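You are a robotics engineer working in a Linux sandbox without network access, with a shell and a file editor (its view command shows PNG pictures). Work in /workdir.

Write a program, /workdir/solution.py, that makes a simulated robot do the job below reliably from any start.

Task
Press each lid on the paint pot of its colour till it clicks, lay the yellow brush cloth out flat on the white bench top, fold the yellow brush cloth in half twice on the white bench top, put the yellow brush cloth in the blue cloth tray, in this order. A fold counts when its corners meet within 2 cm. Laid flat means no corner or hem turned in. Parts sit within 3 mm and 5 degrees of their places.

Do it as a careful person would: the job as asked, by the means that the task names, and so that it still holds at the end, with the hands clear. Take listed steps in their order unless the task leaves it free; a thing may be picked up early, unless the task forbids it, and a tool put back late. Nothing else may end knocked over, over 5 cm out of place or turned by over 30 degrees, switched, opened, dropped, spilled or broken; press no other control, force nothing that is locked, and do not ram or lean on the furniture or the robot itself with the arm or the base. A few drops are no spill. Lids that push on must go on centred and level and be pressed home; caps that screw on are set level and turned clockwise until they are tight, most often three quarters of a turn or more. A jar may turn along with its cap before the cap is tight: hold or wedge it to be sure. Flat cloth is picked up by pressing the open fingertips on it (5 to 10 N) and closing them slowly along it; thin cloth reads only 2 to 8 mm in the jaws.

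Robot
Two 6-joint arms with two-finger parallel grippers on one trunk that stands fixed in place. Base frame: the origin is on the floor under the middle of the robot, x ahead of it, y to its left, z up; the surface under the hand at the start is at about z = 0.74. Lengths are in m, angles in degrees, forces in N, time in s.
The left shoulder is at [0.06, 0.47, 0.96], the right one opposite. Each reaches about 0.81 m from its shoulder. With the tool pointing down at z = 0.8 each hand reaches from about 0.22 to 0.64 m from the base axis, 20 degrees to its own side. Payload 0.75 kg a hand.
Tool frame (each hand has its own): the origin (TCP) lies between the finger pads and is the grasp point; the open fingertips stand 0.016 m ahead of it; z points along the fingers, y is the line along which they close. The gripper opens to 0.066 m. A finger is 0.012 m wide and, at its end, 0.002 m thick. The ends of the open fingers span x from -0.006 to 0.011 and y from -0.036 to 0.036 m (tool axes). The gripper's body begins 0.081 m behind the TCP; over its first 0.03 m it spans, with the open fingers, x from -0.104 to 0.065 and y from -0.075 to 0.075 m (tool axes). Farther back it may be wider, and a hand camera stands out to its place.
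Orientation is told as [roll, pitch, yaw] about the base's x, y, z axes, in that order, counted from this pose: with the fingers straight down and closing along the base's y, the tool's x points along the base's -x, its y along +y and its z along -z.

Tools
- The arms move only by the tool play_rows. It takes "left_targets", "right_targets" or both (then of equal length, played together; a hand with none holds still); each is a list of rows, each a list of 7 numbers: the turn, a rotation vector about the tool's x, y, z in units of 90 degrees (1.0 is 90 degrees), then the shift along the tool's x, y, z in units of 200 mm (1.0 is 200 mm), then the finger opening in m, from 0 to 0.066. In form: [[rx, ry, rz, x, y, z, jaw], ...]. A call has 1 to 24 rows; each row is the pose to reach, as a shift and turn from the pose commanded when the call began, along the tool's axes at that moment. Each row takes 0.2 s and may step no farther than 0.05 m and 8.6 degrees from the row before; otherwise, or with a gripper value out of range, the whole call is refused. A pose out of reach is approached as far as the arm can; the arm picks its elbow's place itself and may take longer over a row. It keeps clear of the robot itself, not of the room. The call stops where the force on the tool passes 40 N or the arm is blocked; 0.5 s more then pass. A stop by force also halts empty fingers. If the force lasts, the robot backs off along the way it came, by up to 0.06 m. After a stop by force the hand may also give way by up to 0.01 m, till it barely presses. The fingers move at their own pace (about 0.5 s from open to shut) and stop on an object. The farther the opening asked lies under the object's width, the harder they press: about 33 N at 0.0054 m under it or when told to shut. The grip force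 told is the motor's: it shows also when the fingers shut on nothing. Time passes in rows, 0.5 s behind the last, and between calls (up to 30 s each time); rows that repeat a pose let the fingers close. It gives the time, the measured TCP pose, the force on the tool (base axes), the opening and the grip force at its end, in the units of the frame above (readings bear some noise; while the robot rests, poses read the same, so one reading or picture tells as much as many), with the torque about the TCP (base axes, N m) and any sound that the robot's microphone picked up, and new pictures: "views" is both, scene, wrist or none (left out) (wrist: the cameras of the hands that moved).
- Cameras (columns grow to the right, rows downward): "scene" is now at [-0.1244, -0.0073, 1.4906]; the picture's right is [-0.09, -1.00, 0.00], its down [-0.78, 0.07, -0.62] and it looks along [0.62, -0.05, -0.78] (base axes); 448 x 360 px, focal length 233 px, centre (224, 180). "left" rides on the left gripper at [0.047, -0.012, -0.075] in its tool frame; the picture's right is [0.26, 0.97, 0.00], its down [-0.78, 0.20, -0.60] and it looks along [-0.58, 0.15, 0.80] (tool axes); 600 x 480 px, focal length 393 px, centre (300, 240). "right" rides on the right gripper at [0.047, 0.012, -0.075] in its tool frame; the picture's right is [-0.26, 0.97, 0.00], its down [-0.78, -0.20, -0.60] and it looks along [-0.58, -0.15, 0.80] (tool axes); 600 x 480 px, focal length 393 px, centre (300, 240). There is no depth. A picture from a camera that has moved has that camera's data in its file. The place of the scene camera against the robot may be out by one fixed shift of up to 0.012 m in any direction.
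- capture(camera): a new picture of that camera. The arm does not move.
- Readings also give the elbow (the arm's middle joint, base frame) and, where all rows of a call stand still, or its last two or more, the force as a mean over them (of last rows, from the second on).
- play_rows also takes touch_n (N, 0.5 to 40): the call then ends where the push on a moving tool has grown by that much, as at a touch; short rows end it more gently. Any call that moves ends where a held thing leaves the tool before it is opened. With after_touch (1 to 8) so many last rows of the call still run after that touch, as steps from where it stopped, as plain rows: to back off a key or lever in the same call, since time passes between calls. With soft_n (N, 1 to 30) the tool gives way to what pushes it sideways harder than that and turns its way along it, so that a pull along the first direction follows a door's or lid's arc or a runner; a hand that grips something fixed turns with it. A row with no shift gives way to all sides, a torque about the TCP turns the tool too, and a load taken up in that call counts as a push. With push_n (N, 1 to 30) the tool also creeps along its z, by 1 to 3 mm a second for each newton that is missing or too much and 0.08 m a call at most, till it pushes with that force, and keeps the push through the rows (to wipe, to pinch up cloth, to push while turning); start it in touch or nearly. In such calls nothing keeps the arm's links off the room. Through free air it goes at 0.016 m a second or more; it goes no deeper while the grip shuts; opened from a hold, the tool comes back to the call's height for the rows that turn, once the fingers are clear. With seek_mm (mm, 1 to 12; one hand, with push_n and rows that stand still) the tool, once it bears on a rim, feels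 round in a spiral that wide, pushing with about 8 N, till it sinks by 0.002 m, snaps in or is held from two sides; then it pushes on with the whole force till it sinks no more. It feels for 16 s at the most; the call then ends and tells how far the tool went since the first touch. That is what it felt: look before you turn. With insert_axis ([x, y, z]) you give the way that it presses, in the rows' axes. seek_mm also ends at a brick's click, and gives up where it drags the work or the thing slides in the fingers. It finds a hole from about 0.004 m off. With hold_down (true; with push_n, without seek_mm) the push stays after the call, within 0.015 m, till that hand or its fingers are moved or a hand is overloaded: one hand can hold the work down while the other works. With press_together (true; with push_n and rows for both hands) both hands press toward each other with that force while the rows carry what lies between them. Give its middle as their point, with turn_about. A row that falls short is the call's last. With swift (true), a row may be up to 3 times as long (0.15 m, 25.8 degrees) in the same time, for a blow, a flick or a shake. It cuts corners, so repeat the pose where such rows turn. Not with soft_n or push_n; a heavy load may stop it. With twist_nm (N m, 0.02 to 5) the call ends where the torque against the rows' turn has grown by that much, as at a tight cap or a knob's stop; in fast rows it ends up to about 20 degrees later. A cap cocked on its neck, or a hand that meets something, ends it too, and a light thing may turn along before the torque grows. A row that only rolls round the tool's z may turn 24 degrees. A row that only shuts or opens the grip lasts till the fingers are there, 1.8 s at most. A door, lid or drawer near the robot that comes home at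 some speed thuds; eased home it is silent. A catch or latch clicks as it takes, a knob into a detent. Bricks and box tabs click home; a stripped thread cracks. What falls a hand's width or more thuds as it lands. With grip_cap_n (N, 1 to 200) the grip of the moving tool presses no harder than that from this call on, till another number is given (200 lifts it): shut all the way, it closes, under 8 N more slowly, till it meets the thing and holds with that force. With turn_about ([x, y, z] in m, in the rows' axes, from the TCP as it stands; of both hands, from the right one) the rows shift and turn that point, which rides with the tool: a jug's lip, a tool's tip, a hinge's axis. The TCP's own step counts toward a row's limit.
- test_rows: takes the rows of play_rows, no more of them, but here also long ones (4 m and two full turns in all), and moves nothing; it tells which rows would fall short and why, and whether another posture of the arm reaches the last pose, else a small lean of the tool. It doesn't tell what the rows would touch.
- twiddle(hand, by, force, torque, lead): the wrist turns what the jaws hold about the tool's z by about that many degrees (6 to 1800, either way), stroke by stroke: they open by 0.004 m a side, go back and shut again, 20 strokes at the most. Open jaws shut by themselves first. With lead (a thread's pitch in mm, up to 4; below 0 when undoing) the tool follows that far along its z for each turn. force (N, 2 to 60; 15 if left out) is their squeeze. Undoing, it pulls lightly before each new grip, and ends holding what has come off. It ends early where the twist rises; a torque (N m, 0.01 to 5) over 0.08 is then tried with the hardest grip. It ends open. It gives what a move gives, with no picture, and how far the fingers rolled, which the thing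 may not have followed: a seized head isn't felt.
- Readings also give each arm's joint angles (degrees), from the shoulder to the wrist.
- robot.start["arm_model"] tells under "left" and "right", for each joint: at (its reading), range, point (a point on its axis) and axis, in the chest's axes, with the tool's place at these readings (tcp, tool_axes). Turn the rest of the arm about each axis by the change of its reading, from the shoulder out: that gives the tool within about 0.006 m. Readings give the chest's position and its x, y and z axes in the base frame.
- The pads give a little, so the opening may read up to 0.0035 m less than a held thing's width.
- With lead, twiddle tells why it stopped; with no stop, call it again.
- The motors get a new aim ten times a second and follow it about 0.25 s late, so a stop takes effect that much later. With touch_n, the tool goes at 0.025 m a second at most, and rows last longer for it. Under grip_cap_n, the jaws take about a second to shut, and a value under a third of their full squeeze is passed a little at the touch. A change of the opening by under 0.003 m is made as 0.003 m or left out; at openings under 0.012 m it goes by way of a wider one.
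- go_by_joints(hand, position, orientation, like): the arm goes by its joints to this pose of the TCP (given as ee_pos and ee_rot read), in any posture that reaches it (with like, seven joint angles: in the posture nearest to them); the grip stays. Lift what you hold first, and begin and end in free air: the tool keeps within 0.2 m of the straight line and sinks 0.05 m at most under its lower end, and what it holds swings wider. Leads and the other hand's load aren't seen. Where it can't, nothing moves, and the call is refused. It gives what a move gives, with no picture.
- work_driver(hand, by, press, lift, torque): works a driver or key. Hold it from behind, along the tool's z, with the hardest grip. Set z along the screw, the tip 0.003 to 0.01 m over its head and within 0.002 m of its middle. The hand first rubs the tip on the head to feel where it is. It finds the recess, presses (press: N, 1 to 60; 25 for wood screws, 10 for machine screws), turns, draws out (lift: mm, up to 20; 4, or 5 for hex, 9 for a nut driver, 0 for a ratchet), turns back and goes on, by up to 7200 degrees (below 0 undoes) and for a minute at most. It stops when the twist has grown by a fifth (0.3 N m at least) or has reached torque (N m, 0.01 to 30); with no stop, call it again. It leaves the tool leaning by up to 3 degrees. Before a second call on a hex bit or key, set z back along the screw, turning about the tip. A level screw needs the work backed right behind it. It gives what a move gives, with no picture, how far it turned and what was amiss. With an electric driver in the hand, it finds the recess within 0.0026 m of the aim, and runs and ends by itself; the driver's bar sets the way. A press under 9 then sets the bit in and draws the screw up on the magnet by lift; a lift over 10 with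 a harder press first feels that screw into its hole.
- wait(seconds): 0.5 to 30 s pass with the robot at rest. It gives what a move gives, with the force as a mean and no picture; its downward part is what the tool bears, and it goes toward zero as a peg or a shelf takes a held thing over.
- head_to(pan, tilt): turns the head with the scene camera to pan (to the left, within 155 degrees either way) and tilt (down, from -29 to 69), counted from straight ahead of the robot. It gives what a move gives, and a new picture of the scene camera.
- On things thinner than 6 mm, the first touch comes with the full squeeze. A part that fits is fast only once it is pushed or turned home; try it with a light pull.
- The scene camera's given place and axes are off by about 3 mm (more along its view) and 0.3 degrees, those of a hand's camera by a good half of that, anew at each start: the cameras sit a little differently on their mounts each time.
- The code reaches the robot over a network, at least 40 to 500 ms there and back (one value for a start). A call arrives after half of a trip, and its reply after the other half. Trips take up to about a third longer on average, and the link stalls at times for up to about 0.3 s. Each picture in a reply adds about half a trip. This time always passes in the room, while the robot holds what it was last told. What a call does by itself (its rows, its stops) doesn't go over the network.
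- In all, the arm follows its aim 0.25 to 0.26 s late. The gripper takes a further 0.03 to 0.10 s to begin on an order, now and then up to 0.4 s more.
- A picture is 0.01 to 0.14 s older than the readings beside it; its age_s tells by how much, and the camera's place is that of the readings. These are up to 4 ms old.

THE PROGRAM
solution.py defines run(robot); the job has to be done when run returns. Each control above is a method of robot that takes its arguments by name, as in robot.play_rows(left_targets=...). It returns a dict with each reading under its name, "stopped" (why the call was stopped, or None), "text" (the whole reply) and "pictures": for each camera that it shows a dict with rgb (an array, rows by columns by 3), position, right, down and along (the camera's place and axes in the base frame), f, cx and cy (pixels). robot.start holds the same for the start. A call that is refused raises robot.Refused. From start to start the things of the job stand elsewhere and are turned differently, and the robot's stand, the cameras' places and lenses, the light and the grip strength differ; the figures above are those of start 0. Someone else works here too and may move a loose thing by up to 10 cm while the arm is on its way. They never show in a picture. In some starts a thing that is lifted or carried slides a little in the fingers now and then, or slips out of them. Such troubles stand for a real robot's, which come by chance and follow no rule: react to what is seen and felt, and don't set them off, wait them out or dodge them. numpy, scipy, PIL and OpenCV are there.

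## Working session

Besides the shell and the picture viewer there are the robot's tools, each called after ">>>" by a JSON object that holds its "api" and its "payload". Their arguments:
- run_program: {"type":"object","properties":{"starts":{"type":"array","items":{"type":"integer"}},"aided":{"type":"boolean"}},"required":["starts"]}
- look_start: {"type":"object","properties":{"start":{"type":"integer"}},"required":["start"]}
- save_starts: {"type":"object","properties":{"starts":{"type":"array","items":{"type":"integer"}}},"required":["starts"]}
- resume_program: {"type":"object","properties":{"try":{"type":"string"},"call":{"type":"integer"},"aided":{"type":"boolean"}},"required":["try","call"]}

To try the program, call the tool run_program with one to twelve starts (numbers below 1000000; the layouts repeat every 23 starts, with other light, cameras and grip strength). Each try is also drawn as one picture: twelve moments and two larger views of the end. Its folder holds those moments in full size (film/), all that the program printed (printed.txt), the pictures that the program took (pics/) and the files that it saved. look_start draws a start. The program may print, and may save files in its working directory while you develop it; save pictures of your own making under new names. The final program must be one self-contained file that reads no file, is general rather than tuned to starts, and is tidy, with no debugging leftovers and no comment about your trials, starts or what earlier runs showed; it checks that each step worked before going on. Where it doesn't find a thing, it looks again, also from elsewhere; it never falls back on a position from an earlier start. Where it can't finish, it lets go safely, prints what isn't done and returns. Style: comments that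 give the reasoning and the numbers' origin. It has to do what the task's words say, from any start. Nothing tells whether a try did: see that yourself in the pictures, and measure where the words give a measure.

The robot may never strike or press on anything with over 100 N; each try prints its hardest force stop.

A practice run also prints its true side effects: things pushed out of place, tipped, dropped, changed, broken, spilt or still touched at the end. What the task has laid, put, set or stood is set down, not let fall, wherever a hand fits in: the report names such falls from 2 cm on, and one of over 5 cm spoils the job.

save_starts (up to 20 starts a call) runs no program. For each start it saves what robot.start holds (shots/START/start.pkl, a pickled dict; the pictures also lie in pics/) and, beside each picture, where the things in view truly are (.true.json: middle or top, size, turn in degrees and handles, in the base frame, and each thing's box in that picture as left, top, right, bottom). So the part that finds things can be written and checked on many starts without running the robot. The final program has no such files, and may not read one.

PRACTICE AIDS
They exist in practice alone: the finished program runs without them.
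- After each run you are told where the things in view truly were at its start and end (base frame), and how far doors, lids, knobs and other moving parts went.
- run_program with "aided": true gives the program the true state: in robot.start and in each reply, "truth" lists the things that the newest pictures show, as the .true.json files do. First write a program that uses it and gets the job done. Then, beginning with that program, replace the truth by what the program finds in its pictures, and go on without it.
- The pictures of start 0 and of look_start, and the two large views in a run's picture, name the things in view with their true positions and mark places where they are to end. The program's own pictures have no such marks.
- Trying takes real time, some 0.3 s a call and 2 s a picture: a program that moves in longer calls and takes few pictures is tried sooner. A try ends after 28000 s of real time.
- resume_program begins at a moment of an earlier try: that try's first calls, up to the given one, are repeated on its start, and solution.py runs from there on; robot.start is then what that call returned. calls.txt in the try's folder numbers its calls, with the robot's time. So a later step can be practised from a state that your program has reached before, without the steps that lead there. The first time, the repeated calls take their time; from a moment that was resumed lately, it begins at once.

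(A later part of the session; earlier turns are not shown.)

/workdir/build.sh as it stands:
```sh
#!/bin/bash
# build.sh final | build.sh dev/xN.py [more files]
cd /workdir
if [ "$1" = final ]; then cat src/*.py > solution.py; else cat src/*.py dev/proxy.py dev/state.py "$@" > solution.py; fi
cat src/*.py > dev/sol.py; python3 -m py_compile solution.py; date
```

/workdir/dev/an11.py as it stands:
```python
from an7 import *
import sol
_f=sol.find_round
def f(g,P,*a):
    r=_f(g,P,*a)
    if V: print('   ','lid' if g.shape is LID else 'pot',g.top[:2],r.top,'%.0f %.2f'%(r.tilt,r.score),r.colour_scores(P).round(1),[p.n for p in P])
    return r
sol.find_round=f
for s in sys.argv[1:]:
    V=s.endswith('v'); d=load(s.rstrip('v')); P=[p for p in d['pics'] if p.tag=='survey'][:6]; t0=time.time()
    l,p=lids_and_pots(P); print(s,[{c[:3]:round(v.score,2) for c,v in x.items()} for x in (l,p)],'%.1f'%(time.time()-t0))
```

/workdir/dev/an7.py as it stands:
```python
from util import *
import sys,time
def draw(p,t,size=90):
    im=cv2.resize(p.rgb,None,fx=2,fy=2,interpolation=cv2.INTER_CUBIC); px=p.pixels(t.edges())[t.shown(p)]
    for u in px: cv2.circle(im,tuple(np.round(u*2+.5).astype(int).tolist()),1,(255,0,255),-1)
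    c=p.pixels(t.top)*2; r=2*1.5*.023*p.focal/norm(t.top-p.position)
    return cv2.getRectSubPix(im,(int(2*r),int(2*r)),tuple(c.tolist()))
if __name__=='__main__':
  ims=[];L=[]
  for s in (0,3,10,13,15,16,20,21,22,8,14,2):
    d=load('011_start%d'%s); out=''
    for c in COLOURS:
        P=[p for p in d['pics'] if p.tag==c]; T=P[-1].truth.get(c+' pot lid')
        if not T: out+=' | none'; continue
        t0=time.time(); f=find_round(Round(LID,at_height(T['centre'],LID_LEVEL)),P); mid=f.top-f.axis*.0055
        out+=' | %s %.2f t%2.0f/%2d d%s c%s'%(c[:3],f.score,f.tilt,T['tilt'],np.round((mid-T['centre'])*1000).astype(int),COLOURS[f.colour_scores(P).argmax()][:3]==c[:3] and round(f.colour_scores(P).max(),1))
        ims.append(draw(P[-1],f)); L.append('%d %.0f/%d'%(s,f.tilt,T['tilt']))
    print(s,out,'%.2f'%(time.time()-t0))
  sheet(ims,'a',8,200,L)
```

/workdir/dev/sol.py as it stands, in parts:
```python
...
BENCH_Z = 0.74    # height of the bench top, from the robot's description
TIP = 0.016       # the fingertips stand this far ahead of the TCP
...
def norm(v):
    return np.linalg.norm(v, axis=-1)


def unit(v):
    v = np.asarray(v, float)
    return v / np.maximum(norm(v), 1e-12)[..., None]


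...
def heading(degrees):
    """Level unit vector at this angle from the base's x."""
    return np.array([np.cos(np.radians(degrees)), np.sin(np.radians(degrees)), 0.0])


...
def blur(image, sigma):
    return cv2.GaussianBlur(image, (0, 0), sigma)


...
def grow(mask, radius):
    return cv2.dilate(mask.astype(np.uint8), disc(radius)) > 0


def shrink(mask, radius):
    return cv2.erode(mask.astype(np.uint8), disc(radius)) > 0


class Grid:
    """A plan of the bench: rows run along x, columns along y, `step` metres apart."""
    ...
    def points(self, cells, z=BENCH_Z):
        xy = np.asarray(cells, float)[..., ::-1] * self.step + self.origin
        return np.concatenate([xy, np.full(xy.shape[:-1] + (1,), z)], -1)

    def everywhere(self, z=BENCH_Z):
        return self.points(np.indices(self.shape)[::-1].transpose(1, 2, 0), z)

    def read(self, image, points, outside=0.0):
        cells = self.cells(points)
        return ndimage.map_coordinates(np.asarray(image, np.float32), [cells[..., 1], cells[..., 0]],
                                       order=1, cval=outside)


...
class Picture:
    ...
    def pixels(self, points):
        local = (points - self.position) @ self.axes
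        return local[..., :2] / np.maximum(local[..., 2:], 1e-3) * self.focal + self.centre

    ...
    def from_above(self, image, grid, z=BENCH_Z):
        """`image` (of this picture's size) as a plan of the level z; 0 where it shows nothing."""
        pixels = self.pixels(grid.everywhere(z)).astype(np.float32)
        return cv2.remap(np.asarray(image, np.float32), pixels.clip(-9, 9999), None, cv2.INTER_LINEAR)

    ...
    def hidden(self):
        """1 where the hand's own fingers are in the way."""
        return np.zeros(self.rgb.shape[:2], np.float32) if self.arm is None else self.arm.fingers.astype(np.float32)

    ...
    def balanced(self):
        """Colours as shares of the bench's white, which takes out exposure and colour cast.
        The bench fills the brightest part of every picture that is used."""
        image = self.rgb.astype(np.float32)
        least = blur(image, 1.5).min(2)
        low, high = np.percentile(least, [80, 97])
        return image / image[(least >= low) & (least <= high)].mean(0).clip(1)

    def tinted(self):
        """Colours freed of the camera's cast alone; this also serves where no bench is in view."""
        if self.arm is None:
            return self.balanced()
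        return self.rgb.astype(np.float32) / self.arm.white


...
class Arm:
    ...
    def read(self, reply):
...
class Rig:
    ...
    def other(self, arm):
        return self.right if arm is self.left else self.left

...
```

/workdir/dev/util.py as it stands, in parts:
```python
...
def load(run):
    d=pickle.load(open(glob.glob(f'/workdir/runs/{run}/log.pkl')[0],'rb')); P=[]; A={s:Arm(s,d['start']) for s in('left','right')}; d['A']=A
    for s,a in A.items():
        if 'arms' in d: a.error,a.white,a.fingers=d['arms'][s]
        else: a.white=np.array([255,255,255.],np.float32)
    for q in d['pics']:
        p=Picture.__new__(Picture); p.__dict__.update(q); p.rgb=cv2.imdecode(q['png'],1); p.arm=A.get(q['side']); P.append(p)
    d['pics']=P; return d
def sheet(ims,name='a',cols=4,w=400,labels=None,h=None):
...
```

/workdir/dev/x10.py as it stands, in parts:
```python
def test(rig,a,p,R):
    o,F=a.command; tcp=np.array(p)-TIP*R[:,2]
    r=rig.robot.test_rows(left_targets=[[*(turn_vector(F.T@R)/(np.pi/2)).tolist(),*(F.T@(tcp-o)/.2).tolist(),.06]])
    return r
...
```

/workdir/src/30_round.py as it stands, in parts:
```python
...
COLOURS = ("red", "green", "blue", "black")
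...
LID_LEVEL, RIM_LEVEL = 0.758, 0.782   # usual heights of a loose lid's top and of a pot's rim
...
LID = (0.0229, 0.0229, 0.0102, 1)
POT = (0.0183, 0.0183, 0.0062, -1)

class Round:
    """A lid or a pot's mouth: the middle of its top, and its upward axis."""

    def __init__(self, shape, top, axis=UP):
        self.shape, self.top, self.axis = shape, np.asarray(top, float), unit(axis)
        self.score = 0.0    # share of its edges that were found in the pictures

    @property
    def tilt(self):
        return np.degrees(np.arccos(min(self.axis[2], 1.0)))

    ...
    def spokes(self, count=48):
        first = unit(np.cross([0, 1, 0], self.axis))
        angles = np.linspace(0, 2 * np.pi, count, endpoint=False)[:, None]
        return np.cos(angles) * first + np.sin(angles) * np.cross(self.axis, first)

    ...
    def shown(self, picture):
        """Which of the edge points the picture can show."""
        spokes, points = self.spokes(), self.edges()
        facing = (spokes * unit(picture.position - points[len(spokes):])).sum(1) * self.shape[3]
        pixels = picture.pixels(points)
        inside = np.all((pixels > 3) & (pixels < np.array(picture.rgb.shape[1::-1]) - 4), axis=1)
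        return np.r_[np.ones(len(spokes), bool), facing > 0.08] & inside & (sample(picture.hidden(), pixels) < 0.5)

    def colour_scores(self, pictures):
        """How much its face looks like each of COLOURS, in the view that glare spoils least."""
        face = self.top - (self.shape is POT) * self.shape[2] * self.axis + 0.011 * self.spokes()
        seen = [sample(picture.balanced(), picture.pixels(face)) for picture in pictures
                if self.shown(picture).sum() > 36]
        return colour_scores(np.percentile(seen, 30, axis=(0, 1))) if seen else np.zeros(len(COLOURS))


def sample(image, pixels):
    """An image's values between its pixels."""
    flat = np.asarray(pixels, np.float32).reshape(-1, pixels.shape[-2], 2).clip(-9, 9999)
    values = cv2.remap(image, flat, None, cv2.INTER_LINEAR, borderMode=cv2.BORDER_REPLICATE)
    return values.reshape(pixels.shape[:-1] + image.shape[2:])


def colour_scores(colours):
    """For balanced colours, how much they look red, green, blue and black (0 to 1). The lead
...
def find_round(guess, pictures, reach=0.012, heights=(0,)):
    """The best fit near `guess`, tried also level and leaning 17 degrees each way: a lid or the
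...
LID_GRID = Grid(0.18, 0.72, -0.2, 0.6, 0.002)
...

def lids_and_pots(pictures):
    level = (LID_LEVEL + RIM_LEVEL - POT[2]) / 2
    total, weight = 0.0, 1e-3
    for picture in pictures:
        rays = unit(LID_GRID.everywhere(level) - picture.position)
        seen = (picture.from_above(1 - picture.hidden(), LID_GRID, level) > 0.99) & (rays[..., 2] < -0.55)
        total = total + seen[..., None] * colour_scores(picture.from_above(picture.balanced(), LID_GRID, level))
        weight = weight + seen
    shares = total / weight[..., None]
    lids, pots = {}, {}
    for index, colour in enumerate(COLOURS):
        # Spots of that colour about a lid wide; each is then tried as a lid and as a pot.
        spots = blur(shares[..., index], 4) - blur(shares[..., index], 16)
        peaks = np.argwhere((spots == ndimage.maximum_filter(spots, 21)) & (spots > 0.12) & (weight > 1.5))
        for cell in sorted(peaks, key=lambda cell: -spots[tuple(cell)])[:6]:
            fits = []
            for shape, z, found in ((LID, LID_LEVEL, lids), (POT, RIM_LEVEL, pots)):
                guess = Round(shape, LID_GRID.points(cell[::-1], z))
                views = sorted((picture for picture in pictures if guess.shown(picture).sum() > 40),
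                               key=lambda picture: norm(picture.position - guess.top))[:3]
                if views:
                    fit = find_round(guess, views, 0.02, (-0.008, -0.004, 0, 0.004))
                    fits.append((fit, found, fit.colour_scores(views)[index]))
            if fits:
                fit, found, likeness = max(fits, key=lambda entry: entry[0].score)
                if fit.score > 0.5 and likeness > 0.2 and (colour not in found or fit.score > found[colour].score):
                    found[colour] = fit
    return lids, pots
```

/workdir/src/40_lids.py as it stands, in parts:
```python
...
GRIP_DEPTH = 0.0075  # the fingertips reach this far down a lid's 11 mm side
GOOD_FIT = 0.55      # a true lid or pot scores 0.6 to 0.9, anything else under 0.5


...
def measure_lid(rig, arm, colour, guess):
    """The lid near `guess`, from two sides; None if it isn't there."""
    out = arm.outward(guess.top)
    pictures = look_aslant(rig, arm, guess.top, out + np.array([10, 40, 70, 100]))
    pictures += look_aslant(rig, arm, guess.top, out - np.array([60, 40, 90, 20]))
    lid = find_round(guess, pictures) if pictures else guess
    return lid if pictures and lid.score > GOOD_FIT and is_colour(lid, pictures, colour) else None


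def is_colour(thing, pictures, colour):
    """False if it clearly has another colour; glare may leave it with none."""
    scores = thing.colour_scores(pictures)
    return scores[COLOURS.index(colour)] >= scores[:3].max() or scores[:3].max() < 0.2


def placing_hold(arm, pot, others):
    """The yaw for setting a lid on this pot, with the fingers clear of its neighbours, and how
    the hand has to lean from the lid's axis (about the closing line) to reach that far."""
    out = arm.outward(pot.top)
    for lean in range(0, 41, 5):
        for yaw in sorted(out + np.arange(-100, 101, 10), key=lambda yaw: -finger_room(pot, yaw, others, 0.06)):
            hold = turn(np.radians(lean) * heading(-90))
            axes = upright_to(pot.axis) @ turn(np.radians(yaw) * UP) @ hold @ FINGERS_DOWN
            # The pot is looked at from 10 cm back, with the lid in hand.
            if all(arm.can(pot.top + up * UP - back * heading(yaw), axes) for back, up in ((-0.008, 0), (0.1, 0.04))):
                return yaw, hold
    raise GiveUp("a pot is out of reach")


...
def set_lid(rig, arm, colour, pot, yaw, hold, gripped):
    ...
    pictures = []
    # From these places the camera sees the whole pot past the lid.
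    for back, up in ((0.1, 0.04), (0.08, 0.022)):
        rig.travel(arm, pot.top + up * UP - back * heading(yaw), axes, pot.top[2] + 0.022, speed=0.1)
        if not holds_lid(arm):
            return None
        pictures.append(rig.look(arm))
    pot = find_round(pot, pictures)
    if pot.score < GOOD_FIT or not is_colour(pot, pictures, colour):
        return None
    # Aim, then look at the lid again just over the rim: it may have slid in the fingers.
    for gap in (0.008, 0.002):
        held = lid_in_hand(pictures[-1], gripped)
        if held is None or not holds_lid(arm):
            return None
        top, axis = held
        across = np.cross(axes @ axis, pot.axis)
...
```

```bash
cd /workdir; python3 - <<'EOF'
s=open('src/30_round.py').read()
a=s.index('def lids_and_pots')
s=s[:a]+'''def lids_and_pots(pictures):
    level = (LID_LEVEL + RIM_LEVEL - POT[2]) / 2
    rays = [unit(LID_GRID.everywhere(level) - picture.position) for picture in pictures]
    seen = np.array([(picture.from_above(1 - picture.hidden(), LID_GRID, level) > 0.99) & (ray[..., 2] < -0.55)
                     for picture, ray in zip(pictures, rays)])[..., None]
    scores = [colour_scores(picture.from_above(picture.balanced(), LID_GRID, level)) for picture in pictures]
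    shares = (scores * seen).sum(0) / (seen.sum(0) + 0.3)
    lids, pots = {}, {}
    for index, colour in enumerate(COLOURS):
        # Spots of that colour about a lid wide; each is then tried as a lid and as a pot.
        # Black comes last, for shadows and glare make false spots of it.
        spots = blur(shares[..., index], 4) - blur(shares[..., index], 16)
        peaks = np.argwhere((spots == ndimage.maximum_filter(spots, 21)) & (spots > 0.09))
        for cell in sorted(peaks, key=lambda cell: -spots[tuple(cell)])[:10]:
            guesses = [Round(shape, LID_GRID.points(cell[::-1], z)) for shape, z in ((LID, LID_LEVEL), (POT, RIM_LEVEL))]
            views = sorted((picture for picture in pictures if guesses[0].shown(picture).sum() > 40),
                           key=lambda picture: norm(picture.position - guesses[0].top))[:3]
            if not views or (colour in lids and colour in pots):
                continue
            fit = max((find_round(guess, views, 0.02, (-0.008, -0.004, 0, 0.004)) for guess in guesses),
                      key=lambda fit: fit.score)
            known = any(norm((fit.top - other.top)[:2]) < 0.025 for other in [*lids.values(), *pots.values()])
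            if fit.score > GOOD_FIT and not known and fit.may_be(colour, views):
                (lids if fit.shape is LID else pots).setdefault(colour, fit)
    return lids, pots
'''
a=s.index('    def colour_scores(self'); b=s.index('def sample(')
s=s[:a]+'''    def may_be(self, colour, pictures):
        """False if its face clearly has another colour; glare may leave it with none."""
        face = self.top - (self.shape is POT) * self.shape[2] * self.axis + 0.011 * self.spokes()
        seen = [sample(picture.balanced(), picture.pixels(face)) for picture in pictures]
        hues = colour_scores(np.array(seen))[..., :3].mean((0, 1))
        return hues.max() < 0.25 or COLOURS[hues.argmax()] == colour


'''+s[b:]
s=s.replace('''

class Round:''','''GOOD_FIT = 0.57   # a true lid or pot scores 0.65 to 0.9, anything else 0.5 at most


class Round:''').replace("-1)GOOD_FIT","-1)\nGOOD_FIT")
open('src/30_round.py','w').write(s)
s=open('src/40_lids.py').read()
s=s.replace("GOOD_FIT = 0.55      # a true lid or pot scores 0.6 to 0.9, anything else under 0.5\n","")
a=s.index('def is_colour'); b=s.index('def placing_hold')
s=s[:a]+s[b:]
s=s.replace("is_colour(lid, pictures, colour)","lid.may_be(colour, pictures)").replace("is_colour(pot, pictures, colour)","pot.may_be(colour, pictures)")
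open('src/40_lids.py','w').write(s)
EOF
./build.sh final; cd dev; sed -i 's/,r.colour_scores(P).round(1)//' an11.py; python3 an11.py 014_start{0,2,8,15,22} 012_start3 | sed 's/np.float[0-9]*//g'; for s in 15 22 8 2; do ./lg 014_start$s 'letgo|snap|False|None$' | grep -v press_lid | cut -d' ' -f3- | tr '\n' '|'; echo; done
```

```text
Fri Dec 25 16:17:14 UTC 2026
014_start0 [{'red': (0.75), 'gre': (0.69), 'blu': (0.8), 'bla': (0.8)}, {'red': (0.68), 'gre': (0.69), 'blu': (0.7), 'bla': (0.66)}] 4.7
014_start2 [{'red': (0.81), 'gre': (0.85), 'blu': (0.84), 'bla': (0.81)}, {'red': (0.84), 'gre': (0.8), 'blu': (0.82), 'bla': (0.84)}] 3.6
014_start8 [{'red': (0.8), 'gre': (0.8), 'blu': (0.86), 'bla': (0.84)}, {'red': (0.84), 'gre': (0.79), 'blu': (0.79), 'bla': (0.84)}] 5.6
014_start15 [{'red': (0.81), 'gre': (0.83), 'blu': (0.8), 'bla': (0.86)}, {'red': (0.84), 'gre': (0.82), 'blu': (0.81), 'bla': (0.86)}] 4.9
014_start22 [{'red': (0.78), 'gre': (0.75), 'blu': (0.82), 'bla': (0.8)}, {'red': (0.77), 'gre': (0.77), 'blu': (0.81), 'bla': (0.79)}] 6.0
012_start3 [{'red': (0.82), 'gre': (0.8), 'blu': (0.84), 'bla': (0.85)}, {'red': (0.77), 'gre': (0.8), 'blu': (0.8), 'bla': (0.83)}] 5.6
letgo miss [0.7922 1.2501 3.1998] F [-0.3 1.6 5.3]|>> heard: snap|letgo miss [-0.6099 0.9307 0.0706] F [1.1 -1.5 -0.5]|>> heard: snap|letgo miss [0.5355 0.3968 -0.9283] F [2.9 -0.6 -0.6]|>> heard: snap|letgo miss [-1.1507 0.0428 0.5885] F [-3.5 0.5 0. ]|>> heard: snap|
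letgo miss [0.0759 0.5925 0.5659] F [-0.3 0.7 0.9]|>> heard: snap|letgo miss [-0.7686 0.6418 0.6326] F [-4. 2.3 0.2]|>> heard: snap|letgo miss [1.6351 -0.2461 4.2228] F [0.4 0.6 5.7]|>> heard: snap|letgo miss [1.0494 -0.1563 4.0086] F [1.6 -0.5 0.5]|>> heard: snap|
letgo miss [-0.1546 -0.3442 0.4085] F [0. -0.1 -1. ]|>> heard: snap|letgo miss [-0.1154 -0.4585 0.0054] F [0.1 0.1 0.8]|>> heard: snap|letgo miss [-1.4207 0.1812 -0.8785] F [-1.8 0.7 0. ]|>> heard: snap|letgo miss [-0.8955 1.8425 -2.2859] F [-0.3 -0.3 0.1]|>> heard: snap|
letgo miss [-1.8307 0.0615 -0.2929] F [-1.9 0.6 0.2]|>> heard: snap|letgo miss [1.0642 -0.1361 2.8837] F [-1. 0.1 4.7]|>> heard: snap|letgo miss [-1.6414 -0.1377 -0.3255] F [-1.8 1. 0.2]|>> heard: snap|letgo miss [0.025 0.5554 -1.5281] F [-0.2 -1.8 -0.2]|>> heard: snap|
```

```bash
cd /workdir
cat > src/50_see.py <<'EOF'


# ---------------------------------------------------------------- seeing the cloth and the room for it

PLAN = Grid(0.16, 0.86, -0.8, 0.6, 0.002)
CLOTH_LEVEL = BENCH_Z + 0.002
CAMERA = np.array([0.047, 0.0, -0.075 - TIP])   # a hand camera from the fingertips, in tool axes


def yellowness(colours):
    """0.5 to 0.6 on the cloth, 0.3 on its sheen, 0.1 to 0.27 on wood, 0 on the bench."""
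    return (colours[..., :2].min(-1) - colours[..., 2]) / (colours.max(-1) + 0.03)


def blueness(colours):
    return (colours[..., 2] - colours[..., 0]) / (colours.max(-1) + 0.08)


def largest(mask):
    labels, count = ndimage.label(mask)
    return labels == 1 + np.bincount(labels.ravel())[1:].argmax() if count else mask


def cloth_pixels(picture):
    """Where a picture shows cloth, and where the black robot hides what is behind."""
    colours = blur(picture.tinted(), 1.0)
    dark = colours.max(2) < 0.2
    cloth = (yellowness(colours) > 0.35) & (colours[..., 1] > 0.62 * colours[..., 0]) & (picture.hidden() < 0.5)
    cloth = shrink(grow(grow(shrink(cloth, 1), 1), 2), 2)
    return cloth, (picture.hidden() > 0.5) | (grow(shrink(dark, 3), 6) & ~cloth)


def vote(pictures, test, level, skip_cloth=True):
    """On the plan at this level, the share of the pictures in which test(colours) holds."""
    yes, seen = 0.0, 0.0
    for picture in pictures:
        cloth, hidden = cloth_pixels(picture)
        shows = picture.from_above(~hidden & ~grow(cloth, 4), PLAN, level) > 0.99
        shows &= unit(PLAN.everywhere(level) - picture.position)[..., 2] < -0.45
        yes = yes + shows * picture.from_above(test(blur(picture.balanced(), 1.0)), PLAN, level)
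        seen = seen + shows
    return yes / np.maximum(seen, 1)


def box_round(mask):
    """Corners (x, y, z) of the smallest rectangle round the largest patch; None if that is small."""
    patch = largest(grow(shrink(mask, 4), 4))
    if patch.sum() * PLAN.step ** 2 < 0.005:
        return None
    return PLAN.points(cv2.boxPoints(cv2.minAreaRect(np.argwhere(patch)[:, ::-1].astype(np.float32))))


def filled(corners):
    cells = np.round(PLAN.cells(corners)).astype(np.int32)
    return cv2.fillPoly(np.zeros(PLAN.shape, np.uint8), [cells], 1) > 0
EOF
./build.sh final; cd dev; cat > an12.py <<'EOF'
from util import *
import sys
ims=[];L=[]
def tb(t,size=None):
    c=np.array(t.get('centre') or t['top']); s=size or t['size']; u=heading(t['yaw']); v=heading(t['yaw']+90)
    return np.array([c+a*s[0]/2*u+b*s[1]/2*v for a,b in((1,1),(1,-1),(-1,-1),(-1,1))])
for r in '014_start0 014_start2 014_start8 014_start15 014_start22 012_start3'.split():
    d=load(r); P=d['pics'][:22]; T={}
    for p in d['pics']: T.update(p.truth)
    T.update({t['name']:t for t in d['start']['truth']})
    w=vote(P,lambda c:yellowness(c)>0.08,.749); b=vote(P,lambda c:blueness(c)>0.25,.765)
    im=(np.dstack([w,w*.7,b])*200).astype(np.uint8).copy()
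    for box,col in ((box_round(w>.5),(255,255,255)),(box_round(b>.5),(255,255,255)),(tb(T['paint pot board']),(0,255,0)),(tb(T['cloth tray'],(.23,.29)),(0,255,0))):
        if box is not None: cv2.polylines(im,[np.round(PLAN.cells(box)).astype(np.int32)],True,col)
    ims.append(im[::-1,::-1]); L.append(r)
sheet(ims,'a',2,700,L)
EOF
time python3 an12.py
```

```text
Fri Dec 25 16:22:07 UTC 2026
real	0m47.171s
user	0m40.555s
sys	0m1.458s
```

View /workdir/dev/a.png

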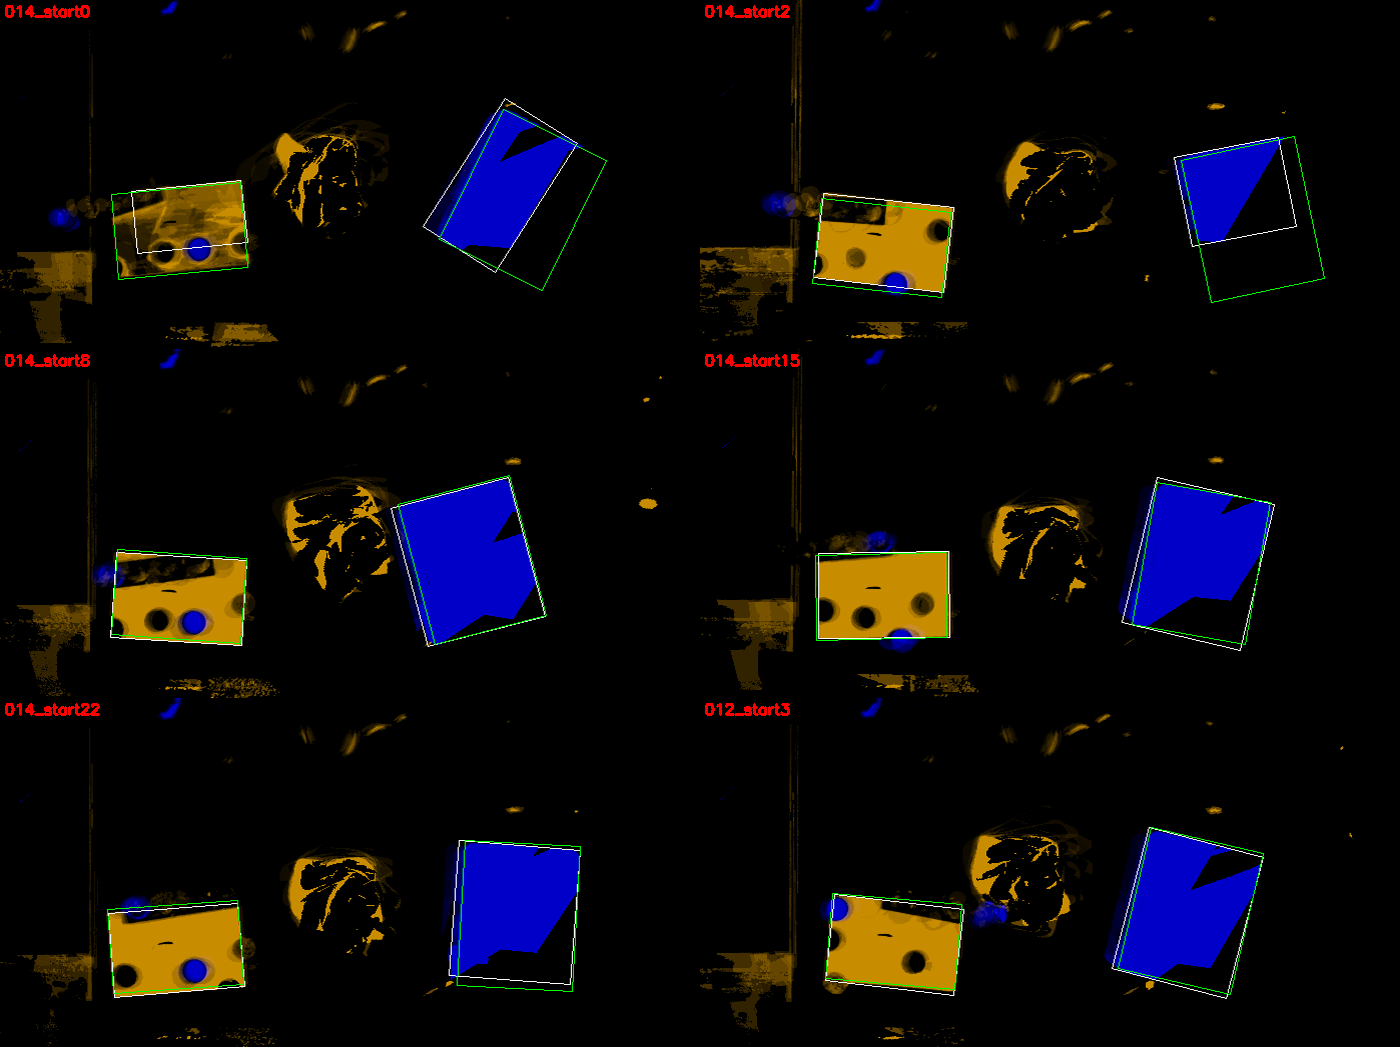

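```bash
cd /workdir && ls && wc -l src/*.py
```

```text
__pycache__
build.sh
dev
pics
runs
shots
solution.py
src
start0
  197 src/00_head.py
  327 src/10_arm.py
  131 src/20_calib.py
  193 src/30_round.py
  201 src/40_lids.py
   55 src/50_see.py
 1104 total
```

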